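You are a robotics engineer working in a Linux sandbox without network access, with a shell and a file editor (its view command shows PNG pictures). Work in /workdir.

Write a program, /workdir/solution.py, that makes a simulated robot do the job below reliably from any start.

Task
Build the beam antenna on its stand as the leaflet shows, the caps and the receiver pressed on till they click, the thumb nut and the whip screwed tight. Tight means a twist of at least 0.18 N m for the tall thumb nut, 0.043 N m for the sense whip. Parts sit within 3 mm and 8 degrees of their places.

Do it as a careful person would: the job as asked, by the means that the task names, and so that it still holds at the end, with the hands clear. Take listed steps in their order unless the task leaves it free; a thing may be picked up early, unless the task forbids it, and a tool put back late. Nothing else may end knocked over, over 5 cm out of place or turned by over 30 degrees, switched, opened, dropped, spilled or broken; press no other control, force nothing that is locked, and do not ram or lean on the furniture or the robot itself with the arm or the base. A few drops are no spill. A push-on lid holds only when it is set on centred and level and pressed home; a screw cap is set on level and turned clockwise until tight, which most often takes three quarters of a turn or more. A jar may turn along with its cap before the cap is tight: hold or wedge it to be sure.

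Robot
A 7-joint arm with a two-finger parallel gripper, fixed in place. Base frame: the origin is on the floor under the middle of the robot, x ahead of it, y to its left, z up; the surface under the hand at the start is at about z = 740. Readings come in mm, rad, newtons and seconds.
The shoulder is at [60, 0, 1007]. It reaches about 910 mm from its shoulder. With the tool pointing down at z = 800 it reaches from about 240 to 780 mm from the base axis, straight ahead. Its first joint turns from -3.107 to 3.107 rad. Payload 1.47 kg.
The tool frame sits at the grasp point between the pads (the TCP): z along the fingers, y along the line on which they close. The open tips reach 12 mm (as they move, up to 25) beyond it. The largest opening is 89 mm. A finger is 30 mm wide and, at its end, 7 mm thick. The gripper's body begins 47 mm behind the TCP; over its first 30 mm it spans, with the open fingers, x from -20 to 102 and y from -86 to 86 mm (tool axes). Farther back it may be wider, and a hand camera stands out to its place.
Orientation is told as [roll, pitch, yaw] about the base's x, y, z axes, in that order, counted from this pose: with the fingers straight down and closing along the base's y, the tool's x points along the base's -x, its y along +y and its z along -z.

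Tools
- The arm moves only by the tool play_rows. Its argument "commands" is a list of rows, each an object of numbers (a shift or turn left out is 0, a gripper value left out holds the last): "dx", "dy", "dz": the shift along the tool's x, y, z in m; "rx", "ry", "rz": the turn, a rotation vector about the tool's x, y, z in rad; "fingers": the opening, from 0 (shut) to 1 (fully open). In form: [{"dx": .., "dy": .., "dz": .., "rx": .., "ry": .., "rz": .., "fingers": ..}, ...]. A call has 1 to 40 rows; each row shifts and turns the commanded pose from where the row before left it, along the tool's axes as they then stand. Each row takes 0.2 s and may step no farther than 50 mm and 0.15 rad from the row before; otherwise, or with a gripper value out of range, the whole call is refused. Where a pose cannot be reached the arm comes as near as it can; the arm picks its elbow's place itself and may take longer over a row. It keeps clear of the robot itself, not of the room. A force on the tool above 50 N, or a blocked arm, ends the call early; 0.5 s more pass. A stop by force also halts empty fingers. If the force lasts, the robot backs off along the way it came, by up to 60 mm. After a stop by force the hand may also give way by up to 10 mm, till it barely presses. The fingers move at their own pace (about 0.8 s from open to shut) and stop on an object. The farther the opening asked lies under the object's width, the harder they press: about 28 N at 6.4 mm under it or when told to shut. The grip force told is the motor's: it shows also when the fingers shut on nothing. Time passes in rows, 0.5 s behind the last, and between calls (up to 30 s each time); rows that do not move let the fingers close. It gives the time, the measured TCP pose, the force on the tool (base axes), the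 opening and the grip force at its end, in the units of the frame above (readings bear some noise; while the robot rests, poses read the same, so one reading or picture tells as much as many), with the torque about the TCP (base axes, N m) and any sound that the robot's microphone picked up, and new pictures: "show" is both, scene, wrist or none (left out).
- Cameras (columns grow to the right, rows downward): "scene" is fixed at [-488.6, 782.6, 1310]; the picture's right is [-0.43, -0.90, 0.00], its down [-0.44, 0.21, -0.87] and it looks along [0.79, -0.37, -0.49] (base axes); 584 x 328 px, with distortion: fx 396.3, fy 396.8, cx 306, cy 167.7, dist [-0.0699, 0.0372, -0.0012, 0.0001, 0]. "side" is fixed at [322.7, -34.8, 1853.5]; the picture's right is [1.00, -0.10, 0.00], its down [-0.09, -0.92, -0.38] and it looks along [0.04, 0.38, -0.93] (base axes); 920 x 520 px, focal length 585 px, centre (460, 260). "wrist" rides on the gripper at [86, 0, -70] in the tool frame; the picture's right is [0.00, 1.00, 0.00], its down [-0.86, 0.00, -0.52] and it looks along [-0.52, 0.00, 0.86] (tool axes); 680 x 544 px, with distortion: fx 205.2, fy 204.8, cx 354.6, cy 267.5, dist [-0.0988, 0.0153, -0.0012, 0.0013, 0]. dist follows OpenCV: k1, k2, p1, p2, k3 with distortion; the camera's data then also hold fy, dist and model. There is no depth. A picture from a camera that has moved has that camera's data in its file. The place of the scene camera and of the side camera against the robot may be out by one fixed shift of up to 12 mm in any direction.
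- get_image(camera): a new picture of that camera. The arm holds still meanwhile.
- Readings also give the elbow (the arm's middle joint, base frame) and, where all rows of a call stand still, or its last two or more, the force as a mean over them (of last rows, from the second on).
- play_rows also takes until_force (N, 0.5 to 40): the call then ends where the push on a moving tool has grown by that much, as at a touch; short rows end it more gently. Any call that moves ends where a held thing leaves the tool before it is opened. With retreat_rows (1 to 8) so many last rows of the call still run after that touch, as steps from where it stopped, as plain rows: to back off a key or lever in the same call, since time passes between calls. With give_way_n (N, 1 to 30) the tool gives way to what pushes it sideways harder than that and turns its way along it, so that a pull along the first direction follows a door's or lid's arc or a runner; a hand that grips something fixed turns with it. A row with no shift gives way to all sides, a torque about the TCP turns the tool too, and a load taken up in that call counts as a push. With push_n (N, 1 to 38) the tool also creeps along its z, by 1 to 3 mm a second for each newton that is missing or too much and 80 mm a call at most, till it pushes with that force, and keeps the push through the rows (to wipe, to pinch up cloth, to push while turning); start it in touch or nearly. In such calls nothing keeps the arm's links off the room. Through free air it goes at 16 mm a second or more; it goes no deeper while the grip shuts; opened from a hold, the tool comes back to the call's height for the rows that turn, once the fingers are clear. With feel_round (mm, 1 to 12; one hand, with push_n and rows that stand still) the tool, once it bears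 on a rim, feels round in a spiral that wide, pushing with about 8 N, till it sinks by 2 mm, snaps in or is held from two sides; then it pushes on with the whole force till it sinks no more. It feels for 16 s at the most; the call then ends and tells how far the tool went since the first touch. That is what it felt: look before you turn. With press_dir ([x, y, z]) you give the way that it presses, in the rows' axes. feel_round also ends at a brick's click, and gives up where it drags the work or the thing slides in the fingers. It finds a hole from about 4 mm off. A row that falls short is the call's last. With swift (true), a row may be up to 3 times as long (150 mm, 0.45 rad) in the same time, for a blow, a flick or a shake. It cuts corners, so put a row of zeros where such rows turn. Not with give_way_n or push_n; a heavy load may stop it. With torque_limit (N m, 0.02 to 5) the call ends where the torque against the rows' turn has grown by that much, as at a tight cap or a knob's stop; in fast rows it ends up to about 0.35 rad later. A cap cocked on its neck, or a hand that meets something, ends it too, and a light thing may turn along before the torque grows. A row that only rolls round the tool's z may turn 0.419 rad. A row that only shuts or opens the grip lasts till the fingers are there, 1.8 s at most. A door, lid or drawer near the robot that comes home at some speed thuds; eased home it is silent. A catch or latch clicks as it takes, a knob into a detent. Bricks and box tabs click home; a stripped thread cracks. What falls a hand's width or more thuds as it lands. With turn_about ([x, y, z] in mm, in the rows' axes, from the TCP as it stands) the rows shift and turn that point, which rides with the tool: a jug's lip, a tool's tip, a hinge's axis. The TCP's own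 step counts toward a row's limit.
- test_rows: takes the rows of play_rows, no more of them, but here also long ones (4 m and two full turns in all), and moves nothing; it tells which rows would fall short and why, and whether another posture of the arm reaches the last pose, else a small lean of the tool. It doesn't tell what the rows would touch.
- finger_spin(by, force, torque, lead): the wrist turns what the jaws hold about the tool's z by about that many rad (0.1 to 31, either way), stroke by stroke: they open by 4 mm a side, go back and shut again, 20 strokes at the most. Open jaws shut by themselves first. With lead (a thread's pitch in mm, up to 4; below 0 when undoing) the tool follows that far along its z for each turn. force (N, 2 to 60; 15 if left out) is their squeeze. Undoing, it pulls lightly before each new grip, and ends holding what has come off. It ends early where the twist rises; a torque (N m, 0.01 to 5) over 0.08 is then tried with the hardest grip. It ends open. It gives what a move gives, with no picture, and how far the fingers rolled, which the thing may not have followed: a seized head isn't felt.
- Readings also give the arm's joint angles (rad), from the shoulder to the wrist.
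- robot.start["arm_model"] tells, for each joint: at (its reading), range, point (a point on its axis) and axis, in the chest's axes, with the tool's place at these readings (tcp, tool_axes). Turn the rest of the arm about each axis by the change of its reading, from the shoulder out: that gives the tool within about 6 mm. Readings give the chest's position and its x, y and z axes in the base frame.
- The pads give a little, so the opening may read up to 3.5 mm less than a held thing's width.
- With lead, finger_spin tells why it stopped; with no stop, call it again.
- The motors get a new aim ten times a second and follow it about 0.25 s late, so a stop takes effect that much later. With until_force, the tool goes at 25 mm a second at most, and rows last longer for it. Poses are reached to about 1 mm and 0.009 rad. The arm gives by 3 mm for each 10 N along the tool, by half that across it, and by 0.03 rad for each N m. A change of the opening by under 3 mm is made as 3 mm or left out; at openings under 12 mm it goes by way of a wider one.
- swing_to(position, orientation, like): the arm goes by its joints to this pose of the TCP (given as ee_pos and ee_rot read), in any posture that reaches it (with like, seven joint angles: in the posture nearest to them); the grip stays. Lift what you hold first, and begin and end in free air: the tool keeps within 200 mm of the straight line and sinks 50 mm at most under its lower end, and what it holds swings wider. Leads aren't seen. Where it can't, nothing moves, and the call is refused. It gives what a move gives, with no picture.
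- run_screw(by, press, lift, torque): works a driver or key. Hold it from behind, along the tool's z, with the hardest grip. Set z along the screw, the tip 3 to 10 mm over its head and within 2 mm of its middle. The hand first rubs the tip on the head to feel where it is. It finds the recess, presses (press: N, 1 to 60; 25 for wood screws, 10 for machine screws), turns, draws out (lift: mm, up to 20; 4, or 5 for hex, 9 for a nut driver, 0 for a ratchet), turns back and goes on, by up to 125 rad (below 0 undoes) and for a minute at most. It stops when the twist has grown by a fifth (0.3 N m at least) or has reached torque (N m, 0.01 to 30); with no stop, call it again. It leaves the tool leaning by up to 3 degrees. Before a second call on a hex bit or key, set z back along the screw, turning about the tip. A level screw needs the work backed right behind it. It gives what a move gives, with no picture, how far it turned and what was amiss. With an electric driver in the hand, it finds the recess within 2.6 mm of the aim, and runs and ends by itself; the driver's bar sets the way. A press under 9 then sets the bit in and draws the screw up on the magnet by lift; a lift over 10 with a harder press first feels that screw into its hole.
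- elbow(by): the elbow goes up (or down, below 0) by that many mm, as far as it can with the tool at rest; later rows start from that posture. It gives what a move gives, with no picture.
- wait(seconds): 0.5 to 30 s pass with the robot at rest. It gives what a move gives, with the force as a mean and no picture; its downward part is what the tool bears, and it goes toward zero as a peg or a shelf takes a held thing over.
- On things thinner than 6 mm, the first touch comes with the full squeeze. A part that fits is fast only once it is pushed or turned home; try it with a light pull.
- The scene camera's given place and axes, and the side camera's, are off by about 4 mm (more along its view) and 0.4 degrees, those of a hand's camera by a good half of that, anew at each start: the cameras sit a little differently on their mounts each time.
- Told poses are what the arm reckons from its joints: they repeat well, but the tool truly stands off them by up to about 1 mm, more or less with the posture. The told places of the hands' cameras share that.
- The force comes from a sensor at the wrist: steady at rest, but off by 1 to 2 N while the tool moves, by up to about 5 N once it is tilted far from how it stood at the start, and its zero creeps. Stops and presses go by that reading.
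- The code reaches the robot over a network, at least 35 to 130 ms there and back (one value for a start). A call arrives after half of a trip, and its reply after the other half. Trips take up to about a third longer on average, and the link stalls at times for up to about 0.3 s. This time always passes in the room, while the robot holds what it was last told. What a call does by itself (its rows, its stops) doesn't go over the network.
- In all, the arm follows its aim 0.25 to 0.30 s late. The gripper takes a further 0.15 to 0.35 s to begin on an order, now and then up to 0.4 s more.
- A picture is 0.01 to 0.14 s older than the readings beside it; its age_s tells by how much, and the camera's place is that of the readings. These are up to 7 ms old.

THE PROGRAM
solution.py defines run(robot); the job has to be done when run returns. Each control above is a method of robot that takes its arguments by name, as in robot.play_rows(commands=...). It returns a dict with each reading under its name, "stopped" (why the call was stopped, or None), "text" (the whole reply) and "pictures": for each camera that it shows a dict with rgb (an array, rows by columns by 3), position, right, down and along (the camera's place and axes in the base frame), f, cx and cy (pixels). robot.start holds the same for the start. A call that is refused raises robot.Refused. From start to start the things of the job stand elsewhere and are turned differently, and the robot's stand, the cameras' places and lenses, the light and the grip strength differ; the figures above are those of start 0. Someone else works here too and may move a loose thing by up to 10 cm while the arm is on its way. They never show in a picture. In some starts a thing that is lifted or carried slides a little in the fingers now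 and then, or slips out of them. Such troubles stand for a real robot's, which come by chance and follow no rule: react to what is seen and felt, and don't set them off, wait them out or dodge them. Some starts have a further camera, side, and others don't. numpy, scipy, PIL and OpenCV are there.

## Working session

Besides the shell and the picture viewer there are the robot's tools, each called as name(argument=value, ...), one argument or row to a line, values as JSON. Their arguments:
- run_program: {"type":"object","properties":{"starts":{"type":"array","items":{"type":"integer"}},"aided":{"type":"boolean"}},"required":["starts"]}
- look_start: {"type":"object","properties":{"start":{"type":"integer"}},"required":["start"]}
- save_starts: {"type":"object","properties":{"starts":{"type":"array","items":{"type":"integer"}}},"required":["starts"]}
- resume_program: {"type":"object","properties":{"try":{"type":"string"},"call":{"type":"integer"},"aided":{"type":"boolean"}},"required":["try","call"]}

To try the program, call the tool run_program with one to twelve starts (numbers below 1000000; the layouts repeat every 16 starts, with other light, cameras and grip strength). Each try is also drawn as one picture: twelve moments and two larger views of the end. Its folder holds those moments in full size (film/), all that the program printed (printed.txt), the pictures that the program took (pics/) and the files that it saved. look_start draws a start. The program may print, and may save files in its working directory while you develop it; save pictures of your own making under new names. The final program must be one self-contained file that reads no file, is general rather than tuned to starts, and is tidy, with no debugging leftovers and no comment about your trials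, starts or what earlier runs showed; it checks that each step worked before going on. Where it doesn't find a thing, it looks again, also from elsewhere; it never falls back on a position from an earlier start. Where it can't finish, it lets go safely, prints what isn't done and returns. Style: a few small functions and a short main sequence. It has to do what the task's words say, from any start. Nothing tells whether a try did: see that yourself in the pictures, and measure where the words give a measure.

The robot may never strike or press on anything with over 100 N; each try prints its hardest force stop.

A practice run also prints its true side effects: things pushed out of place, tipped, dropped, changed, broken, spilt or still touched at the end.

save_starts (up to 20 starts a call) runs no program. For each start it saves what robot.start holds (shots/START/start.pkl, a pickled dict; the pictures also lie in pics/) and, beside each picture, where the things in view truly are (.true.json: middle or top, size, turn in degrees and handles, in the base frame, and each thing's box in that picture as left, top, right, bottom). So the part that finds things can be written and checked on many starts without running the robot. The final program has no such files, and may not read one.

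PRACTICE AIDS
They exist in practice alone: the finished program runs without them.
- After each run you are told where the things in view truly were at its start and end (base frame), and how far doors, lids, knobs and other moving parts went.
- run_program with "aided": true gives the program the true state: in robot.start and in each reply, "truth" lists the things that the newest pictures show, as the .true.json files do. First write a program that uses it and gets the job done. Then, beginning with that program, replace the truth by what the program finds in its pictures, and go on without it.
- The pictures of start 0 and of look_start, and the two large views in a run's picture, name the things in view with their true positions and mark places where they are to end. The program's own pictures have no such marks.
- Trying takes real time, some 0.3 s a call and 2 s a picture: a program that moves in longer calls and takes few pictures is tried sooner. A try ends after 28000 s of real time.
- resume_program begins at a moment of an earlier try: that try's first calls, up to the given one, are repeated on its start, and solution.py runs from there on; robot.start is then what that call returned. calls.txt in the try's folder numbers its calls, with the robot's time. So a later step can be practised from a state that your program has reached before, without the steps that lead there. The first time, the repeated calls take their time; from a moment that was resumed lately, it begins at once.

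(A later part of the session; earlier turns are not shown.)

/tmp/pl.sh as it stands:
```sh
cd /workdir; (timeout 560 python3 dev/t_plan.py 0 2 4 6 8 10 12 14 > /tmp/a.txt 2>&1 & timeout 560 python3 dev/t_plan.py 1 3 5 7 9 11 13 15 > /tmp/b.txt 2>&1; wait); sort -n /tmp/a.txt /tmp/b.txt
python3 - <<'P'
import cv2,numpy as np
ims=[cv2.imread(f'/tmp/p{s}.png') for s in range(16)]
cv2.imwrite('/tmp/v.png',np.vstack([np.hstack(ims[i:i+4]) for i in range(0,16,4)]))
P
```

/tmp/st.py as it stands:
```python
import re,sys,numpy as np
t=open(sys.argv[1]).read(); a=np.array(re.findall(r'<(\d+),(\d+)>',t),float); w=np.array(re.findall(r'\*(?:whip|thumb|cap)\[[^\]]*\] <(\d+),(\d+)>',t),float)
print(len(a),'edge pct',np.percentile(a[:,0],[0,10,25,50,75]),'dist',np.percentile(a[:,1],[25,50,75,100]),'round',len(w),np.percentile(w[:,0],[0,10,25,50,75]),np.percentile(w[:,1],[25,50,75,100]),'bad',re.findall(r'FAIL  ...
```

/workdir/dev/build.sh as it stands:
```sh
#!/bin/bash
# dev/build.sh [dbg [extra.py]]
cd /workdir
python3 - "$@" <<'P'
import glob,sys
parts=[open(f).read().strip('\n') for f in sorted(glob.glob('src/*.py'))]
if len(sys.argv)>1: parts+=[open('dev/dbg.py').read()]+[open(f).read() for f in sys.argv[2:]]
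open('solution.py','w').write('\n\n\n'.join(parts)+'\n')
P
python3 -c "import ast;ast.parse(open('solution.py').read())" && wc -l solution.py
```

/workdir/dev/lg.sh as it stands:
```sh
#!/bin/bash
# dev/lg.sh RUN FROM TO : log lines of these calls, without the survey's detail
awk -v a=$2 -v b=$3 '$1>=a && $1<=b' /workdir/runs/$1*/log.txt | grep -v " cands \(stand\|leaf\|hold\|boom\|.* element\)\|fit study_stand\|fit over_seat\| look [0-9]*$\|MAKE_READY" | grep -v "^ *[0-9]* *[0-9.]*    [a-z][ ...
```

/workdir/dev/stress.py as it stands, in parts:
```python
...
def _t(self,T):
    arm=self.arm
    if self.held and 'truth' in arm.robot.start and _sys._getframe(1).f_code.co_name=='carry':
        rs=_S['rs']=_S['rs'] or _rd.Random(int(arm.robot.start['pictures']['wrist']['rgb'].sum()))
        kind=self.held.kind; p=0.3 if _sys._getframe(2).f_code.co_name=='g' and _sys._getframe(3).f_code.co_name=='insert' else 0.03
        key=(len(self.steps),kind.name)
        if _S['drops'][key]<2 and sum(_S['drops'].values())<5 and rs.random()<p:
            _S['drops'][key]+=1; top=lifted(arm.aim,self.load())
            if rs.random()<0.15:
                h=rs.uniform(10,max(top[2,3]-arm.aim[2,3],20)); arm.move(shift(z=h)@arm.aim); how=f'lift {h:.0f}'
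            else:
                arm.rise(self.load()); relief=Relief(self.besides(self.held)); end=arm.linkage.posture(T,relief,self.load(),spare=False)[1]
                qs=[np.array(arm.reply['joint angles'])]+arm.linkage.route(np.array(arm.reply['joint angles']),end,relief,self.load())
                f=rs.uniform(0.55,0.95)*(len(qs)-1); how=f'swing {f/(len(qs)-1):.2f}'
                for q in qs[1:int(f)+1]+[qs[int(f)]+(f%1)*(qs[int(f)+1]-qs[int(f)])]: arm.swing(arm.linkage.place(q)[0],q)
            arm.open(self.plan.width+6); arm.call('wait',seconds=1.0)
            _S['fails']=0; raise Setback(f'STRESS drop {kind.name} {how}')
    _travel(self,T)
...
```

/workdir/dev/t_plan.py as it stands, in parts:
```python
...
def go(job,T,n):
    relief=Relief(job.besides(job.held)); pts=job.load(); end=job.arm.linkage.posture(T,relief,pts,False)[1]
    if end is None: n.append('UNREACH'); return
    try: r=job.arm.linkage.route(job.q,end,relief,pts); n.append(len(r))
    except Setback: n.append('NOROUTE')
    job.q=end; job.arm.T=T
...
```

```bash
cd /workdir; sed -i 's/route(job.q,end,relief,pts)/route(job.q,end,relief,pts,np.inf)/' dev/t_plan.py; sed -i "s/end,relief,self.load())/end,relief,self.load(),np.inf)/" dev/stress.py; bash /tmp/pl.sh > /tmp/f.txt; python3 /tmp/st.py /tmp/f.txt | tail; grep -ci "error\|traceback" /tmp/f.txt; dev/build.sh dbg
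```

```text
117 edge pct [ 86. 136. 165. 198. 211.] dist [ 89. 150. 247. 852.] round 73 [111.  124.8 165.  201.  211. ] [ 83. 153. 281. 852.] bad [] lines 16
0
1588 solution.py
```

run_program(
  starts=[84,85,86,87,88,89,90,91,92,93,94,95],
  aided=false,
)

```text
start 84: the program ran to its end; ended at 1175 s after 619 calls; force stops 0; side effects: none; picture: runs/046_start84/film.png
truly, at the start (base frame, mm): antenna boom middle [393.0, 53.0, 759.0], turned 95.0 degrees; blue antenna element middle [533.0, -124.0, 747.0], turned 142.0 degrees; red antenna element middle [301.0, -432.0, 747.0], turned 26.0 degrees; orange antenna element middle [699.0, -268.0, 747.0], turned -80.0 degrees; yellow antenna element middle [435.0, -320.0, 747.0], turned -15.0 degrees; green antenna element middle [526.0, -340.0, 747.0], turned 16.0 degrees; purple antenna element middle [321.0, -121.0, 747.0], turned -7.0 degrees; tall thumb nut middle [325.0, 157.0, 751.0], turned -63.0 degrees; push cap middle [294.0, 495.0, 747.0], turned -42.0 degrees; push cap middle [317.0, -8.0, 747.0], turned -73.0 degrees; push cap middle [522.0, 184.0, 747.0], turned -22.0 degrees; push cap middle [441.0, 311.0, 747.0], turned -2.0 degrees; push cap middle [569.0, 188.0, 747.0], turned 37.0 degrees; push cap middle [294.0, 315.0, 747.0], turned 172.0 degrees; signal receiver middle [510.0, 275.0, 756.0], turned -123.0 degrees; sense whip middle [508.0, 529.0, 747.0], turned 40.0 degrees
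truly, at the end (base frame, mm): antenna boom middle [523.0, 57.0, 809.0], turned -90.0 degrees; blue antenna element middle [523.0, 190.0, 813.0], turned 90.0 degrees; red antenna element middle [523.0, 138.0, 813.0], turned 90.0 degrees; orange antenna element middle [523.0, 84.0, 813.0], turned -90.0 degrees; yellow antenna element middle [523.0, -4.0, 813.0], turned 90.0 degrees; green antenna element middle [524.0, -69.0, 813.0], turned 90.0 degrees; purple antenna element middle [524.0, -135.0, 813.0], turned 90.0 degrees; tall thumb nut middle [523.0, 40.0, 823.0], turned 100.0 degrees; push cap middle [522.0, 191.0, 828.0], turned -43.0 degrees; push cap middle [524.0, -69.0, 828.0], turned -42.0 degrees; push cap middle [523.0, 85.0, 828.0], turned 69.0 degrees; push cap middle [523.0, -3.0, 828.0], turned -16.0 degrees; push cap middle [524.0, -135.0, 828.0], turned -23.0 degrees; push cap middle [523.0, 138.0, 828.0], turned -159.0 degrees; signal receiver middle [522.0, 245.0, 831.0], turned -90.0 degrees; sense whip middle [522.0, 254.0, 875.0], turned 139.0 degrees
Starting the step anew: [call 42 grasp step 0] there is no way to take the whip
The antenna is built.
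calls 619 looks 87 sim 1175s real 1878s cpu 113s

start 85: the program ran to its end; ended at 1459 s after 743 calls; force stops 0; side effects: none; picture: runs/046_start85/film.png
truly, at the start (base frame, mm): antenna boom middle [347.0, -30.0, 759.0], turned 80.0 degrees; blue antenna element middle [544.0, -191.0, 747.0], turned -92.0 degrees; red antenna element middle [309.0, -390.0, 747.0], turned 24.0 degrees; orange antenna element middle [804.0, -197.0, 747.0], turned 132.0 degrees; yellow antenna element middle [417.0, -391.0, 747.0], turned 167.0 degrees; green antenna element middle [627.0, -350.0, 747.0], turned -176.0 degrees; purple antenna element middle [521.0, -106.0, 747.0], turned 53.0 degrees; tall thumb nut middle [369.0, 472.0, 751.0], turned -85.0 degrees; push cap middle [345.0, 553.0, 747.0], turned -115.0 degrees; push cap middle [402.0, 356.0, 747.0], turned 130.0 degrees; push cap middle [557.0, 209.0, 747.0], turned 24.0 degrees; push cap middle [556.0, 287.0, 747.0], turned 101.0 degrees; push cap middle [620.0, 374.0, 747.0], turned -169.0 degrees; push cap middle [643.0, 466.0, 747.0], turned 177.0 degrees; signal receiver middle [429.0, 297.0, 758.0], turned -39.0 degrees; sense whip middle [550.0, 479.0, 747.0], turned -167.0 degrees
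truly, at the end (base frame, mm): antenna boom middle [523.0, 56.0, 809.0], turned -90.0 degrees; blue antenna element middle [522.0, 190.0, 813.0], turned -90.0 degrees; red antenna element middle [522.0, 137.0, 813.0], turned 90.0 degrees; orange antenna element middle [523.0, 84.0, 813.0], turned -90.0 degrees; yellow antenna element middle [523.0, -4.0, 813.0], turned -90.0 degrees; green antenna element middle [524.0, -70.0, 813.0], turned -90.0 degrees; purple antenna element middle [524.0, -136.0, 813.0], turned 90.0 degrees; tall thumb nut middle [523.0, 40.0, 823.0], turned 33.0 degrees; push cap middle [522.0, 190.0, 828.0], turned -118.0 degrees; push cap middle [523.0, -4.0, 828.0], turned 130.0 degrees; push cap middle [524.0, -136.0, 828.0], turned -7.0 degrees; push cap middle [524.0, -70.0, 828.0], turned 68.0 degrees; push cap middle [523.0, 84.0, 828.0], turned 176.0 degrees; push cap middle [522.0, 137.0, 828.0], turned -137.0 degrees; signal receiver middle [521.0, 244.0, 831.0], turned -90.0 degrees; sense whip middle [521.0, 253.0, 875.0], turned -101.0 degrees
Starting the step anew: [call 175 carry step 0] stopped in row 5: the held thing left the tool; the commanded pose is now the measured one
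Starting the step anew: [call 219 carry step 0] the held thing left the tool; the commanded pose is now the measured one
Starting the step anew: [call 450 carry step 8] the cap does not sit right in the fingers
The antenna is built.
calls 743 looks 115 sim 1459s real 2295s cpu 231s

start 86: the program ran to its end; ended at 1093 s after 553 calls; force stops 0; side effects: none; picture: runs/046_start86/film.png
truly, at the start (base frame, mm): antenna boom middle [306.0, 233.0, 759.0], turned 130.0 degrees; blue antenna element middle [808.0, 297.0, 747.0], turned 52.0 degrees; red antenna element middle [611.0, 156.0, 747.0], turned -139.0 degrees; orange antenna element middle [406.0, 250.0, 747.0], turned 40.0 degrees; yellow antenna element middle [569.0, 107.0, 747.0], turned 43.0 degrees; green antenna element middle [533.0, 353.0, 747.0], turned -175.0 degrees; purple antenna element middle [676.0, 244.0, 747.0], turned -159.0 degrees; tall thumb nut middle [269.0, 703.0, 751.0], turned 65.0 degrees; push cap middle [3.0, 619.0, 747.0], turned -158.0 degrees; push cap middle [175.0, 775.0, 747.0], turned 70.0 degrees; push cap middle [476.0, 500.0, 747.0], turned -65.0 degrees; push cap middle [258.0, 390.0, 747.0], turned -150.0 degrees; push cap middle [95.0, 393.0, 747.0], turned -10.0 degrees; push cap middle [265.0, 509.0, 747.0], turned 51.0 degrees; signal receiver middle [162.0, 646.0, 760.0], turned -44.0 degrees; sense whip middle [66.0, 666.0, 747.0], turned -64.0 degrees
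truly, at the end (base frame, mm): antenna boom middle [365.0, 444.0, 809.0], turned -45.0 degrees; blue antenna element middle [271.0, 540.0, 813.0], turned 135.0 degrees; red antenna element middle [309.0, 502.0, 813.0], turned -45.0 degrees; orange antenna element middle [346.0, 464.0, 813.0], turned -45.0 degrees; yellow antenna element middle [408.0, 402.0, 813.0], turned 135.0 degrees; green antenna element middle [454.0, 355.0, 813.0], turned 135.0 degrees; purple antenna element middle [500.0, 308.0, 813.0], turned 135.0 degrees; tall thumb nut middle [377.0, 433.0, 823.0], turned -83.0 degrees; push cap middle [271.0, 540.0, 828.0], turned -158.0 degrees; push cap middle [346.0, 464.0, 828.0], turned 86.0 degrees; push cap middle [454.0, 355.0, 828.0], turned -141.0 degrees; push cap middle [408.0, 402.0, 828.0], turned 29.0 degrees; push cap middle [309.0, 502.0, 828.0], turned 20.0 degrees; push cap middle [500.0, 308.0, 828.0], turned 50.0 degrees; signal receiver middle [233.0, 578.0, 831.0], turned -45.0 degrees; sense whip middle [227.0, 584.0, 875.0], turned 170.0 degrees
The antenna is built.
calls 553 looks 70 sim 1093s real 1780s cpu 99s

start 87: the program ran to its end; ended at 1130 s after 582 calls; force stops 0; side effects: none; picture: runs/046_start87/film.png
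truly, at the start (base frame, mm): antenna boom middle [338.0, 228.0, 759.0], turned -47.0 degrees; blue antenna element middle [535.0, 270.0, 747.0], turned -24.0 degrees; red antenna element middle [496.0, 132.0, 747.0], turned 42.0 degrees; orange antenna element middle [726.0, 195.0, 747.0], turned 45.0 degrees; yellow antenna element middle [798.0, 286.0, 747.0], turned 70.0 degrees; green antenna element middle [698.0, 68.0, 747.0], turned -170.0 degrees; purple antenna element middle [561.0, -24.0, 747.0], turned 91.0 degrees; tall thumb nut middle [255.0, 243.0, 751.0], turned 33.0 degrees; push cap middle [89.0, 423.0, 747.0], turned 45.0 degrees; push cap middle [260.0, 403.0, 747.0], turned -123.0 degrees; push cap middle [259.0, 482.0, 747.0], turned -132.0 degrees; push cap middle [-94.0, 607.0, 747.0], turned -43.0 degrees; push cap middle [44.0, 519.0, 747.0], turned -144.0 degrees; push cap middle [361.0, 539.0, 747.0], turned -61.0 degrees; signal receiver middle [66.0, 666.0, 760.0], turned 1.0 degrees; sense whip middle [-1.0, 591.0, 747.0], turned -176.0 degrees
truly, at the end (base frame, mm): antenna boom middle [401.0, 409.0, 809.0], turned -45.0 degrees; blue antenna element middle [307.0, 504.0, 813.0], turned 135.0 degrees; red antenna element middle [344.0, 467.0, 813.0], turned 135.0 degrees; orange antenna element middle [381.0, 430.0, 813.0], turned 135.0 degrees; yellow antenna element middle [443.0, 367.0, 813.0], turned 135.0 degrees; green antenna element middle [490.0, 320.0, 813.0], turned 135.0 degrees; purple antenna element middle [537.0, 274.0, 813.0], turned 135.0 degrees; tall thumb nut middle [412.0, 398.0, 823.0], turned -178.0 degrees; push cap middle [381.0, 429.0, 828.0], turned 25.0 degrees; push cap middle [537.0, 274.0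, 828.0], turned -93.0 degrees; push cap middle [490.0, 320.0, 828.0], turned -92.0 degrees; push cap middle [306.0, 504.0, 828.0], turned -13.0 degrees; push cap middle [344.0, 467.0, 828.0], turned -145.0 degrees; push cap middle [443.0, 367.0, 828.0], turned -47.0 degrees; signal receiver middle [268.0, 542.0, 831.0], turned -45.0 degrees; sense whip middle [262.0, 549.0, 875.0], turned -97.0 degrees
The antenna is built.
calls 582 looks 72 sim 1130s real 1862s cpu 93s

start 88: the program ran to its end; ended at 1139 s after 592 calls; force stops 0; side effects: none; picture: runs/046_start88/film.png
truly, at the start (base frame, mm): antenna boom middle [417.0, 116.0, 759.0], turned -92.0 degrees; blue antenna element middle [638.0, -279.0, 747.0], turned -87.0 degrees; red antenna element middle [535.0, -29.0, 747.0], turned -88.0 degrees; orange antenna element middle [816.0, -124.0, 747.0], turned 98.0 degrees; yellow antenna element middle [378.0, -223.0, 747.0], turned -16.0 degrees; green antenna element middle [535.0, -140.0, 747.0], turned 164.0 degrees; purple antenna element middle [323.0, 38.0, 747.0], turned -38.0 degrees; tall thumb nut middle [574.0, 346.0, 751.0], turned -82.0 degrees; push cap middle [536.0, 619.0, 747.0], turned 146.0 degrees; push cap middle [388.0, 590.0, 747.0], turned -175.0 degrees; push cap middle [488.0, 357.0, 747.0], turned -75.0 degrees; push cap middle [454.0, 573.0, 747.0], turned 167.0 degrees; push cap middle [434.0, 407.0, 747.0], turned -147.0 degrees; push cap middle [731.0, 552.0, 747.0], turned -115.0 degrees; signal receiver middle [551.0, 269.0, 756.0], turned -105.0 degrees; sense whip middle [370.0, 534.0, 747.0], turned -4.0 degrees
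truly, at the end (base frame, mm): antenna boom middle [523.0, 156.0, 809.0], turned -89.0 degrees; blue antenna element middle [522.0, 290.0, 813.0], turned -89.0 degrees; red antenna element middle [522.0, 237.0, 813.0], turned -89.0 degrees; orange antenna element middle [522.0, 184.0, 813.0], turned 91.0 degrees; yellow antenna element middle [523.0, 96.0, 813.0], turned 91.0 degrees; green antenna element middle [524.0, 30.0, 813.0], turned -89.0 degrees; purple antenna element middle [525.0, -36.0, 813.0], turned -89.0 degrees; tall thumb nut middle [523.0, 140.0, 823.0], turned -169.0 degrees; push cap middle [523.0, 184.0, 828.0], turned -168.0 degrees; push cap middle [522.0, 290.0, 828.0], turned -174.0 degrees; push cap middle [524.0, 30.0, 828.0], turned -15.0 degrees; push cap middle [522.0, 237.0, 828.0], turned 167.0 degrees; push cap middle [523.0, 96.0, 828.0], turned -162.0 degrees; push cap middle [525.0, -36.0, 828.0], turned -175.0 degrees; signal receiver middle [521.0, 344.0, 831.0], turned -89.0 degrees; sense whip middle [521.0, 353.0, 875.0], turned -113.0 degrees
The antenna is built.
calls 592 looks 72 sim 1139s real 1818s cpu 85s

start 89: the program ran to its end; ended at 1071 s after 558 calls; force stops 0; side effects: none; picture: runs/046_start89/film.png
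truly, at the start (base frame, mm): antenna boom middle [303.0, 205.0, 759.0], turned 145.0 degrees; blue antenna element middle [716.0, 45.0, 747.0], turned 53.0 degrees; red antenna element middle [549.0, -65.0, 747.0], turned 45.0 degrees; orange antenna element middle [831.0, 171.0, 747.0], turned -174.0 degrees; yellow antenna element middle [683.0, 3.0, 747.0], turned 47.0 degrees; green antenna element middle [649.0, 253.0, 747.0], turned -10.0 degrees; purple antenna element middle [626.0, -56.0, 747.0], turned 45.0 degrees; tall thumb nut middle [143.0, 487.0, 751.0], turned 163.0 degrees; push cap middle [60.0, 542.0, 747.0], turned 130.0 degrees; push cap middle [114.0, 415.0, 747.0], turned 114.0 degrees; push cap middle [45.0, 621.0, 747.0], turned 29.0 degrees; push cap middle [398.0, 410.0, 747.0], turned 31.0 degrees; push cap middle [326.0, 353.0, 747.0], turned 153.0 degrees; push cap middle [357.0, 594.0, 747.0], turned 37.0 degrees; signal receiver middle [45.0, 476.0, 756.0], turned 173.0 degrees; sense whip middle [213.0, 420.0, 747.0], turned 89.0 degrees
truly, at the end (base frame, mm): antenna boom middle [471.0, 339.0, 809.0], turned -45.0 degrees; blue antenna element middle [376.0, 433.0, 813.0], turned 135.0 degrees; red antenna element middle [413.0, 396.0, 813.0], turned 135.0 degrees; orange antenna element middle [451.0, 359.0, 813.0], turned -45.0 degrees; yellow antenna element middle [514.0, 297.0, 813.0], turned 135.0 degrees; green antenna element middle [561.0, 250.0, 813.0], turned -45.0 degrees; purple antenna element middle [608.0, 204.0, 813.0], turned 135.0 degrees; tall thumb nut middle [482.0, 327.0, 823.0], turned 32.0 degrees; push cap middle [413.0, 396.0, 828.0], turned 130.0 degrees; push cap middle [451.0, 359.0, 828.0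], turned 115.0 degrees; push cap middle [376.0, 433.0, 828.0], turned 30.0 degrees; push cap middle [561.0, 251.0, 828.0], turned -44.0 degrees; push cap middle [607.0, 204.0, 828.0], turned -101.0 degrees; push cap middle [514.0, 297.0, 828.0], turned 67.0 degrees; signal receiver middle [337.0, 471.0, 831.0], turned -45.0 degrees; sense whip middle [331.0, 478.0, 875.0], turned 155.0 degrees
The antenna is built.
calls 558 looks 70 sim 1071s real 1741s cpu 90s

start 90: the program ran to its end; ended at 1258 s after 632 calls; force stops 0; side effects: none; picture: runs/046_start90/film.png
truly, at the start (base frame, mm): antenna boom middle [362.0, 195.0, 759.0], turned 100.0 degrees; blue antenna element middle [582.0, 18.0, 747.0], turned 76.0 degrees; red antenna element middle [464.0, 110.0, 747.0], turned 179.0 degrees; orange antenna element middle [761.0, -121.0, 747.0], turned 51.0 degrees; yellow antenna element middle [505.0, -185.0, 747.0], turned 15.0 degrees; green antenna element middle [610.0, -106.0, 747.0], turned 4.0 degrees; purple antenna element middle [419.0, -135.0, 747.0], turned 9.0 degrees; tall thumb nut middle [487.0, 606.0, 751.0], turned -99.0 degrees; push cap middle [598.0, 367.0, 747.0], turned 91.0 degrees; push cap middle [349.0, 633.0, 747.0], turned -57.0 degrees; push cap middle [361.0, 545.0, 747.0], turned 27.0 degrees; push cap middle [465.0, 293.0, 747.0], turned -17.0 degrees; push cap middle [583.0, 448.0, 747.0], turned 89.0 degrees; push cap middle [698.0, 361.0, 747.0], turned 131.0 degrees; signal receiver middle [648.0, 396.0, 756.0], turned 91.0 degrees; sense whip middle [566.0, 307.0, 747.0], turned -76.0 degrees
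truly, at the end (base frame, mm): antenna boom middle [573.0, 206.0, 809.0], turned -90.0 degrees; blue antenna element middle [574.0, 340.0, 813.0], turned 90.0 degrees; red antenna element middle [574.0, 287.0, 813.0], turned 90.0 degrees; orange antenna element middle [574.0, 234.0, 813.0], turned 90.0 degrees; yellow antenna element middle [573.0, 146.0, 813.0], turned 90.0 degrees; green antenna element middle [573.0, 80.0, 813.0], turned 90.0 degrees; purple antenna element middle [573.0, 14.0, 813.0], turned 90.0 degrees; tall thumb nut middle [573.0, 190.0, 823.0], turned 82.0 degrees; push cap middle [573.0, 80.0, 828.0], turned 61.0 degrees; push cap middle [574.0, 340.0, 828.0], turned -57.0 degrees; push cap middle [573.0, 287.0, 828.0], turned 27.0 degrees; push cap middle [573.0, 14.0, 828.0], turned 164.0 degrees; push cap middle [573.0, 146.0, 828.0], turned 43.0 degrees; push cap middle [573.0, 234.0, 828.0], turned 176.0 degrees; signal receiver middle [574.0, 394.0, 831.0], turned -90.0 degrees; sense whip middle [574.0, 403.0, 875.0], turned 21.0 degrees
The antenna is built.
calls 632 looks 82 sim 1258s real 2061s cpu 132s

start 91: the program ran to its end; ended at 1291 s after 684 calls; force stops 0; side effects: none; picture: runs/046_start91/film.png
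truly, at the start (base frame, mm): antenna boom middle [371.0, 16.0, 759.0], turned -87.0 degrees; blue antenna element middle [547.0, -296.0, 747.0], turned 30.0 degrees; red antenna element middle [303.0, -263.0, 747.0], turned -7.0 degrees; orange antenna element middle [664.0, -346.0, 747.0], turned -11.0 degrees; yellow antenna element middle [436.0, -344.0, 747.0], turned -14.0 degrees; green antenna element middle [473.0, -122.0, 747.0], turned 136.0 degrees; purple antenna element middle [367.0, -298.0, 747.0], turned 0.0 degrees; tall thumb nut middle [296.0, 349.0, 751.0], turned 179.0 degrees; push cap middle [311.0, 175.0, 747.0], turned 41.0 degrees; push cap middle [452.0, 264.0, 747.0], turned 116.0 degrees; push cap middle [529.0, 164.0, 747.0], turned -71.0 degrees; push cap middle [500.0, 567.0, 747.0], turned 20.0 degrees; push cap middle [373.0, 398.0, 747.0], turned -95.0 degrees; push cap middle [422.0, 155.0, 747.0], turned 75.0 degrees; signal receiver middle [639.0, 280.0, 756.0], turned -62.0 degrees; sense whip middle [435.0, 322.0, 747.0], turned 41.0 degrees
truly, at the end (base frame, mm): antenna boom middle [523.0, 57.0, 809.0], turned -90.0 degrees; blue antenna element middle [523.0, 191.0, 813.0], turned 90.0 degrees; red antenna element middle [523.0, 138.0, 813.0], turned 90.0 degrees; orange antenna element middle [523.0, 85.0, 813.0], turned 90.0 degrees; yellow antenna element middle [523.0, -4.0, 813.0], turned 90.0 degrees; green antenna element middle [523.0, -70.0, 813.0], turned 90.0 degrees; purple antenna element middle [522.0, -135.0, 813.0], turned 90.0 degrees; tall thumb nut middle [523.0, 40.0, 823.0], turned 166.0 degrees; push cap middle [522.0, -69.0, 828.0], turned 70.0 degrees; push cap middle [523.0, -3.0, 828.0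], turned -4.0 degrees; push cap middle [523.0, 191.0, 828.0], turned -61.0 degrees; push cap middle [523.0, 85.0, 828.0], turned 19.0 degrees; push cap middle [523.0, 138.0, 828.0], turned -66.0 degrees; push cap middle [522.0, -135.0, 828.0], turned -15.0 degrees; signal receiver middle [523.0, 245.0, 831.0], turned -90.0 degrees; sense whip middle [523.0, 254.0, 875.0], turned 120.0 degrees
Starting the step anew: [call 104 carry step 0] the held thing left the tool; the commanded pose is now the measured one
Starting the step anew: [call 296 carry step 4] the held thing left the tool; the commanded pose is now the measured one
Starting the step anew: [call 394 carry step 7] the held thing left the tool; the commanded pose is now the measured one
The antenna is built.
calls 684 looks 109 sim 1291s real 2126s cpu 156s

start 92: the program ran to its end; ended at 1024 s after 524 calls; force stops 0; side effects: none; picture: runs/046_start92/film.png
truly, at the start (base frame, mm): antenna boom middle [376.0, -86.0, 759.0], turned -91.0 degrees; blue antenna element middle [519.0, -448.0, 747.0], turned -151.0 degrees; red antenna element middle [310.0, -444.0, 747.0], turned -9.0 degrees; orange antenna element middle [605.0, -455.0, 747.0], turned -177.0 degrees; yellow antenna element middle [283.0, -201.0, 747.0], turned -36.0 degrees; green antenna element middle [555.0, -264.0, 747.0], turned -117.0 degrees; purple antenna element middle [397.0, -413.0, 747.0], turned -15.0 degrees; tall thumb nut middle [427.0, 163.0, 751.0], turned -35.0 degrees; push cap middle [433.0, 267.0, 747.0], turned 106.0 degrees; push cap middle [380.0, 211.0, 747.0], turned -70.0 degrees; push cap middle [540.0, 40.0, 747.0], turned 40.0 degrees; push cap middle [364.0,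 305.0, 747.0], turned -81.0 degrees; push cap middle [294.0, 241.0, 747.0], turned 122.0 degrees; push cap middle [630.0, -26.0, 747.0], turned 19.0 degrees; signal receiver middle [434.0, 378.0, 756.0], turned 85.0 degrees; sense whip middle [296.0, 158.0, 747.0], turned -37.0 degrees
truly, at the end (base frame, mm): antenna boom middle [523.0, -43.0, 809.0], turned -90.0 degrees; blue antenna element middle [523.0, 91.0, 813.0], turned -90.0 degrees; red antenna element middle [523.0, 38.0, 813.0], turned 90.0 degrees; orange antenna element middle [523.0, -16.0, 813.0], turned 90.0 degrees; yellow antenna element middle [523.0, -104.0, 813.0], turned -90.0 degrees; green antenna element middle [524.0, -170.0, 813.0], turned -90.0 degrees; purple antenna element middle [524.0, -235.0, 813.0], turned 90.0 degrees; tall thumb nut middle [523.0, -60.0, 823.0], turned -60.0 degrees; push cap middle [523.0, -15.0, 828.0], turned 106.0 degrees; push cap middle [523.0, -103.0, 828.0], turned -40.0 degrees; push cap middle [523.0, -235.0, 828.0], turned 115.0 degrees; push cap middle [523.0, 91.0, 828.0], turned -80.0 degrees; push cap middle [523.0, 38.0, 828.0], turned 122.0 degrees; push cap middle [523.0, -169.0, 828.0], turned 48.0 degrees; signal receiver middle [523.0, 145.0, 831.0], turned -89.0 degrees; sense whip middle [523.0, 154.0, 875.0], turned -91.0 degrees
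The antenna is built.
calls 524 looks 66 sim 1024s real 1662s cpu 83s

start 93: the program ran to its end; ended at 1127 s after 571 calls; force stops 0; side effects: none; picture: runs/046_start93/film.png
truly, at the start (base frame, mm): antenna boom middle [272.0, 109.0, 759.0], turned -94.0 degrees; blue antenna element middle [537.0, -319.0, 747.0], turned 17.0 degrees; red antenna element middle [321.0, -356.0, 747.0], turned 11.0 degrees; orange antenna element middle [802.0, -317.0, 747.0], turned -100.0 degrees; yellow antenna element middle [481.0, -164.0, 747.0], turned -98.0 degrees; green antenna element middle [609.0, -184.0, 747.0], turned 3.0 degrees; purple antenna element middle [457.0, -288.0, 747.0], turned 3.0 degrees; tall thumb nut middle [433.0, 425.0, 751.0], turned -138.0 degrees; push cap middle [382.0, 341.0, 747.0], turned -39.0 degrees; push cap middle [503.0, 158.0, 747.0], turned -81.0 degrees; push cap middle [672.0, 381.0, 747.0], turned 173.0 degrees; push cap middle [459.0, 308.0, 747.0], turned -74.0 degrees; push cap middle [435.0, 358.0, 747.0], turned 102.0 degrees; push cap middle [325.0, 121.0, 747.0], turned 179.0 degrees; signal receiver middle [612.0, 258.0, 756.0], turned -85.0 degrees; sense whip middle [515.0, 221.0, 747.0], turned -91.0 degrees
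truly, at the end (base frame, mm): antenna boom middle [523.0, 56.0, 809.0], turned -90.0 degrees; blue antenna element middle [523.0, 190.0, 813.0], turned 91.0 degrees; red antenna element middle [523.0, 137.0, 813.0], turned 90.0 degrees; orange antenna element middle [523.0, 84.0, 813.0], turned -90.0 degrees; yellow antenna element middle [523.0, -4.0, 813.0], turned 90.0 degrees; green antenna element middle [524.0, -70.0, 813.0], turned 90.0 degrees; purple antenna element middle [524.0, -136.0, 813.0], turned 90.0 degrees; tall thumb nut middle [523.0, 40.0, 823.0], turned -175.0 degrees; push cap middle [522.0, 190.0, 828.0], turned -38.0 degrees; push cap middle [524.0, -70.0, 828.0], turned 145.0 degrees; push cap middle [523.0, -4.0, 828.0], turned -171.0 degrees; push cap middle [523.0, 84.0, 828.0], turned -89.0 degrees; push cap middle [523.0, 137.0, 828.0], turned 133.0 degrees; push cap middle [524.0, -136.0, 828.0], turned 149.0 degrees; signal receiver middle [522.0, 244.0, 831.0], turned -90.0 degrees; sense whip middle [522.0, 253.0, 875.0], turned -104.0 degrees
The antenna is built.
calls 571 looks 74 sim 1127s real 1878s cpu 105s

start 94: the program ran to its end; ended at 1448 s after 740 calls; force stops 0; side effects: none; picture: runs/046_start94/film.png
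truly, at the start (base frame, mm): antenna boom middle [350.0, 19.0, 759.0], turned -91.0 degrees; blue antenna element middle [424.0, -173.0, 747.0], turned 7.0 degrees; red antenna element middle [291.0, -307.0, 747.0], turned -169.0 degrees; orange antenna element middle [631.0, -98.0, 747.0], turned 175.0 degrees; yellow antenna element middle [523.0, -121.0, 747.0], turned 47.0 degrees; green antenna element middle [684.0, -376.0, 747.0], turned -4.0 degrees; purple antenna element middle [457.0, -385.0, 747.0], turned -139.0 degrees; tall thumb nut middle [558.0, 191.0, 751.0], turned 128.0 degrees; push cap middle [654.0, 396.0, 747.0], turned 0.0 degrees; push cap middle [285.0, 181.0, 747.0], turned 45.0 degrees; push cap middle [401.0, 200.0, 747.0], turned 79.0 degrees; push cap middle [380.0, 371.0, 747.0], turned 57.0 degrees; push cap middle [500.0, 288.0, 747.0], turned 8.0 degrees; push cap middle [349.0, 452.0, 747.0], turned 86.0 degrees; signal receiver middle [531.0, 437.0, 760.0], turned 10.0 degrees; sense whip middle [445.0, 387.0, 747.0], turned 107.0 degrees
truly, at the end (base frame, mm): antenna boom middle [523.0, 56.0, 809.0], turned -90.0 degrees; blue antenna element middle [522.0, 190.0, 813.0], turned 90.0 degrees; red antenna element middle [523.0, 137.0, 813.0], turned -90.0 degrees; orange antenna element middle [523.0, 84.0, 813.0], turned 90.0 degrees; yellow antenna element middle [523.0, -4.0, 813.0], turned 90.0 degrees; green antenna element middle [523.0, -69.0, 813.0], turned -90.0 degrees; purple antenna element middle [524.0, -135.0, 813.0], turned -90.0 degrees; tall thumb nut middle [523.0, 40.0, 823.0], turned -165.0 degrees; push cap middle [523.0, 85.0, 829.0], turned 133.0 degrees; push cap middle [523.0, -4.0, 828.0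], turned 45.0 degrees; push cap middle [524.0, -136.0, 828.0], turned -85.0 degrees; push cap middle [523.0, 137.0, 828.0], turned 87.0 degrees; push cap middle [524.0, -70.0, 828.0], turned -111.0 degrees; push cap middle [523.0, 190.0, 828.0], turned 87.0 degrees; signal receiver middle [522.0, 244.0, 831.0], turned -90.0 degrees; sense whip middle [522.0, 253.0, 875.0], turned 127.0 degrees
Starting the step anew: [call 51 restage step 0] the receiver met something on its way down
Starting the step anew: [call 468 carry step 11] the cap does not sit right in the fingers
The antenna is built.
calls 740 looks 103 sim 1448s real 2289s cpu 147s

start 95: the program ran to its end; ended at 1142 s after 586 calls; force stops 0; side effects: none; picture: runs/046_start95/film.png
truly, at the start (base frame, mm): antenna boom middle [330.0, -183.0, 759.0], turned 90.0 degrees; blue antenna element middle [480.0, -482.0, 747.0], turned -164.0 degrees; red antenna element middle [352.0, -492.0, 747.0], turned 151.0 degrees; orange antenna element middle [646.0, -526.0, 747.0], turned -157.0 degrees; yellow antenna element middle [441.0, -356.0, 747.0], turned -85.0 degrees; green antenna element middle [750.0, -385.0, 747.0], turned -112.0 degrees; purple antenna element middle [561.0, -277.0, 747.0], turned -82.0 degrees; tall thumb nut middle [622.0, -6.0, 751.0], turned -6.0 degrees; push cap middle [391.0, 273.0, 747.0], turned 38.0 degrees; push cap middle [674.0, 302.0, 747.0], turned -67.0 degrees; push cap middle [293.0, 200.0, 747.0], turned 13.0 degrees; push cap middle [470.0, 188.0, 747.0], turned 43.0 degrees; push cap middle [491.0, 89.0, 747.0], turned 46.0 degrees; push cap middle [583.0, 89.0, 747.0], turned -162.0 degrees; signal receiver middle [657.0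, 168.0, 756.0], turned 79.0 degrees; sense whip middle [315.0, 82.0, 747.0], turned 66.0 degrees
truly, at the end (base frame, mm): antenna boom middle [523.0, -94.0, 809.0], turned -90.0 degrees; blue antenna element middle [524.0, 39.0, 813.0], turned -90.0 degrees; red antenna element middle [524.0, -14.0, 813.0], turned -90.0 degrees; orange antenna element middle [523.0, -67.0, 813.0], turned -90.0 degrees; yellow antenna element middle [523.0, -154.0, 813.0], turned -90.0 degrees; green antenna element middle [523.0, -220.0, 813.0], turned -90.0 degrees; purple antenna element middle [522.0, -286.0, 813.0], turned 90.0 degrees; tall thumb nut middle [523.0, -110.0, 823.0], turned -166.0 degrees; push cap middle [524.0, -13.0, 828.0], turned 37.0 degrees; push cap middle [524.0, 40.0, 828.0], turned -68.0 degrees; push cap middle [523.0, -66.0, 828.0], turned 43.0 degrees; push cap middle [522.0, -220.0, 828.0], turned 28.0 degrees; push cap middle [523.0, -154.0, 828.0], turned 46.0 degrees; push cap middle [522.0, -286.0, 828.0], turned 77.0 degrees; signal receiver middle [524.0, 94.0, 831.0], turned -90.0 degrees; sense whip middle [524.0, 103.0, 875.0], turned 70.0 degrees
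The antenna is built.
calls 586 looks 76 sim 1142s real 1946s cpu 102s
```

```bash
cd /workdir; dev/lg.sh 046_start94 455 560 170 | grep -v "swing\|look \[\|LOOK_\|refit"
```

```text
455 . play_ n1 [524.3 -4.2 900.1] y0.1 t0.1 F [-0.2  0.1  0.2] o 24.1 0.0
456 . play_ n1 o30 [524.3 -4.2 900.1] y0.1 t0.1 F [-0.3  0.1  0.3] o 29.9 0.1
458 . play_ n3 [598.6 290.0 812.6] y0.0 t0.2 F [-0.3 -0.1  0.4] o 29.9 0.0
458 LOCATE cap[598.0 290.0 740.0] y-0.0 t0.0
459 search cap 0.72 [599.2 290.3 740.0] y-0.0 t0.0 moved [1.21 0.29 0.  ]
460 . play_ n1 [599.9 290.4 812.7] y0.0 t0.2 F [-0.1 -0.1  0.1] o 29.9 0.1
461 . play_ n9 F4 [599.2 290.2 766.9] y0.0 t0.3 F [-0.1 -0.1  0.4] o 29.9 0.2
462 . play_ n1 o0 [599.3 290.2 766.9] y0.0 t0.3 F [-0.1  0.1  0.3] o 15.9 27.8
462 plan width 16 grip [0.1 -0.0 26.9] y-0.0 t0.0 target [522.9 83.7 820.1] y-0.1 t0.1
462 INSERT
462 CARRY
463 . play_ n5 [598.9 289.6 901.3] y0.0 t0.3 F [-0.4  0.  -0.1] o 15.7 16.3
467 . play_ n2 [523.4 83.5 867.1] y0.0 t0.0 F [-0.2  0.1  0.3] o 0.0 22.2
468 fit carry cap 0.00 [523.3 83.6 840.2] y0.0 t0.0 moved [0. 0. 0.] turned 0.0 
468 SETBACK the cap does not sit right in the fingers
468 LET_GO
468 RELEASE
469 . play_ n1 o24 [523.4 83.6 867.1] y0.0 t0.0 F [-0.2  0.1  0.3] o 24.1 0.1
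470 . play_ n2 [523.1 83.6 911.9] y0.0 t0.0 F [-0.2  0.2  0.2] o 24.1 0.1
470 SURVEY
471 . play_ n1 o89 [523.4 83.6 912.1] y0.0 t0.0 F [-0.2  0.1  0.2] o 88.4 0.0
488 REVIEW
488 cands cap 0.68:[390.2 102.3 739.8] y-90.0 t0.0 0.39:[396.7 106.6 748.0] y-60.7 t90.0 0.03:[204.0 -137.3 740.0] y180.0 t0.0
488 STUDY cap[390.2 102.3 739.8] y-90.0 t0.0
495 cands cap 0.56:[389.6 102.6 739.9] y180.0 t0.0 0.49:[396.1 106.6 748.0] y-61.3 t90.0
495 propped cap
495 search cap 0.65 [389.4 102.6 739.0] y-90.0 t0.0 moved [-0.75  0.31 -0.85]
495 search cap 0.65 [389.4 102.7 738.9] y-180.0 t0.0 moved [-0.22  0.09 -0.97]
495 search cap 0.75 [396.1 106.6 748.0] y-61.0 t90.0 moved [-0.02  0.03 -0.02]
495 LAY_OUT
495 RESTAGE cap[396.1 106.6 748.0] y-61.0 t90.0
495 GRASP cap[396.1 106.6 748.0] y-61.0 t90.0
496 . play_ n1 o30 [370.6 97.1 890.1] y-65.3 t0.1 F [-0.2  0.1 -0.1] o 29.6 0.1
497 . play_ n1 [370.6 97.0 899.8] y-65.3 t0.0 F [-0.2  0.1 -0.1] o 29.6 0.0
499 . play_ n3 [385.4 100.3 814.6] y29.0 t7.3 F [-0.1  0.3  0.3] o 29.6 0.1
499 LOCATE cap[396.1 106.6 748.0] y-61.0 t90.0
500 search cap 0.72 [396.5 106.4 748.0] y-61.0 t90.0 moved [ 0.37 -0.17 -0.  ]
501 . play_ n1 [385.3 100.8 814.9] y29.0 t7.4 F [-0.3  0.1  0.1] o 29.6 0.1
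502 . play_ n9 F4 [385.7 100.9 769.2] y29.0 t7.4 F [-0.3  0.3  0.4] o 29.6 0.0
503 . play_ n1 o0 [385.7 100.9 769.2] y29.0 t7.4 F [-0.4  0.2  0.3] o 15.7 27.8
503 plan width 16 grip [-0.0 21.2 12.1] y90.0 t82.5 target [462.0 -218.0 748.0] y-90.0 t90.0
503 CARRY
504 . play_ n5 [385.4 100.7 904.2] y29.0 t7.4 F [-0.4  0.5  0.1] o 15.7 27.6
510 . play_ n5 [450.2 -218.3 781.3] y-0.1 t7.8 F [-0.4  0.2  0.4] o 15.7 28.0
511 fit carry cap 0.01 [462.0 -218.2 761.1] y-90.1 t90.3 moved [-0.51 -0.1   0.74] turned 0.0 
512 . play_ n8 F3 [450.6 -218.2 768.6] y-0.1 t7.7 F [-0.1  0.1  0.6] o 15.7 27.8 stopped in row 8: the force on the tool changed by as much as was aske
512 RELEASE
513 . play_ n1 o30 [450.6 -218.2 768.5] y-0.1 t7.7 F [-0.2  0.2  0.2] o 29.6 0.1
514 . play_ n2 [450.1 -218.3 812.9] y-0.1 t7.8 F [-0.4  0.1 -0.3] o 29.6 0.2
514 RESTAGE cap[462.0 -218.0 748.0] y-90.0 t90.0
514 GRASP cap[462.0 -218.0 748.0] y-90.0 t90.0
515 . play_ n3 [449.9 -218.5 900.4] y-0.1 t7.5 F [-0.2  0.  -0.1] o 29.6 0.0
516 . play_ n1 o30 [450.2 -218.5 900.7] y-0.1 t7.5 F [-0.3  0.2 -0.1] o 29.6 0.0
519 . play_ n3 [442.7 -218.3 815.9] y-0.1 t52.5 F [-0.4 -0.3  0.6] o 29.6 0.0
519 LOCATE cap[462.0 -218.0 748.0] y-90.0 t90.0
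520 search cap 0.67 [463.8 -218.2 748.0] y-89.8 t90.0 moved [ 1.82 -0.2   0.  ]
521 . play_ n1 [445.3 -218.0 816.2] y-0.1 t52.5 F [-0.5 -0.3  0.5] o 29.6 0.0
522 . play_ n9 F4 [444.7 -218.5 771.5] y-0.1 t52.5 F [-0.3 -0.1  0.5] o 29.6 0.0
523 . play_ n1 o0 [444.5 -218.3 770.4] y-0.1 t52.5 F [-0.4 -0.3  0.6] o 15.7 28.1
523 plan width 16 grip [0.0 22.4 19.3] y90.0 t37.5 target [462.0 -218.0 740.0] y180.0 t0.0
523 CARRY
524 . play_ n5 [444.2 -217.7 905.1] y-0.1 t52.4 F [-0.4 -0.1  0.3] o 15.7 27.9
528 . play_ n5 [462.2 -240.4 781.6] y-89.9 t37.6 F [0.3 0.4 0.6] o 15.7 28.1
529 fit carry cap 0.54 [462.6 -218.3 763.6] y180.0 t0.3 moved [ 0.03 -0.25  0.67] turned 0.1 
530 . play_ n8 F3 [462.3 -240.6 769.0] y-89.9 t37.6 F [0.6 0.2 1.3] o 15.7 28.3 stopped in row 8: the force on the tool changed by as much as was aske
530 RELEASE
531 . play_ n1 o30 [462.3 -240.6 768.9] y-89.9 t37.6 F [0.5 0.3 0.6] o 29.6 0.1
532 . play_ n2 [462.4 -240.7 814.2] y-89.9 t37.5 F [0.8 0.2 0.6] o 29.6 0.1
532 MOUNT_NEXT cap
532 GRASP cap[462.0 -218.0 740.0] y180.0 t0.0
533 . play_ n3 [462.4 -240.8 904.2] y-89.9 t37.4 F [0.3 0.3 0.6] o 29.6 0.1
534 . play_ n1 o30 [462.4 -240.5 904.0] y-89.9 t37.6 F [0.4 0.4 0.7] o 29.6 0.1
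536 . play_ n3 [462.7 -218.2 812.6] y-75.2 t0.2 F [-0.2  0.2  0.5] o 29.6 0.1
536 LOCATE cap[462.0 -218.0 740.0] y180.0 t0.0
537 search cap 0.73 [459.2 -215.3 740.0] y-180.0 t0.0 moved [-2.77  2.72 -0.  ]
538 . play_ n1 [459.6 -215.1 812.8] y-75.2 t0.2 F [0.  0.2 0. ] o 29.6 0.0
539 . play_ n9 F4 [459.9 -215.1 767.5] y-75.2 t0.2 F [-0.2  0.3  0.1] o 29.6 0.0
540 . play_ n1 o0 [460.0 -215.1 767.6] y-75.2 t0.2 F [-0.1  0.2  0.2] o 15.9 28.3
540 plan width 16 grip [-0.0 0.0 27.6] y105.0 t0.0 target [523.0 83.8 820.2] y-105.1 t0.1
540 INSERT
540 CARRY
541 . play_ n5 [459.7 -215.1 903.0] y-75.2 t0.2 F [-0.2  0.6 -0.3] o 15.9 27.9
546 . play_ n2 [522.9 82.8 867.7] y-0.3 t0.2 F [0.  0.1 0.1] o 15.9 28.3
547 fit carry cap 0.55 [521.8 82.6 844.0] y-105.3 t0.2 moved [-1.13 -0.27  3.96] turned 0.0 
547 fit insert stand 0.58 [522.5 39.7 740.1] y-90.1 t0.1 moved [-0.42 -0.2   0.12] turned 0.1 
548 . play_ n1 [523.8 83.2 854.0] y-0.3 t0.2 F [0.  0.1 0.1] o 15.9 27.5
549 . play_ n6 F4 [523.9 84.1 844.9] y-0.3 t0.1 F [-1.3  0.1  3.2] o 15.9 27.8
549 PRESS
550 . play_ n1 [523.9 84.1 844.9] y-0.3 t0.1 F [-1.9  0.   4.6] o 15.9 27.5
551 . play_ n1 [523.9 84.1 844.8] y-0.3 t0.1 F [-3.  -0.4  6.6] o 15.9 28.1
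552 . play_ n1 [523.9 84.1 844.8] y-0.3 t0.1 F [-3.  -0.3  6.5] o 15.9 28.0
553 . play_ n1 [523.8 84.1 844.8] y-0.3 t0.3 F [-2.3  0.3  7.5] o 15.9 27.9
554 . play_ n1 [523.8 84.1 844.8] y-0.3 t0.3 F [-3.   0.1  9.6] o 15.9 27.6
555 . play_ n1 [523.8 84.1 844.8] y-0.3 t0.3 F [-3.   0.   9.4] o 15.9 27.9
556 . play_ n1 [523.9 84.1 844.8] y-0.3 t0.3 F [-4.   0.  11.4] o 15.9 27.9
557 . play_ n1 [523.9 84.1 844.7] y-0.3 t0.3 F [-5.1 -0.3 13.4] o 15.9 28.2
558 . play_ n1 [523.8 84.1 844.7] y-0.3 t0.3 F [-2.2 -0.8 11.8] o 15.9 27.6
559 . play_ n1 [523.8 84.1 844.7] y-0.3 t0.3 F [-3.3 -1.  14.1] o 15.9 27.8
560 . play_ n1 [523.8 84.1 844.7] y-0.3 t0.3 F [-4.  -1.1 16.2] o 15.9 27.6
```

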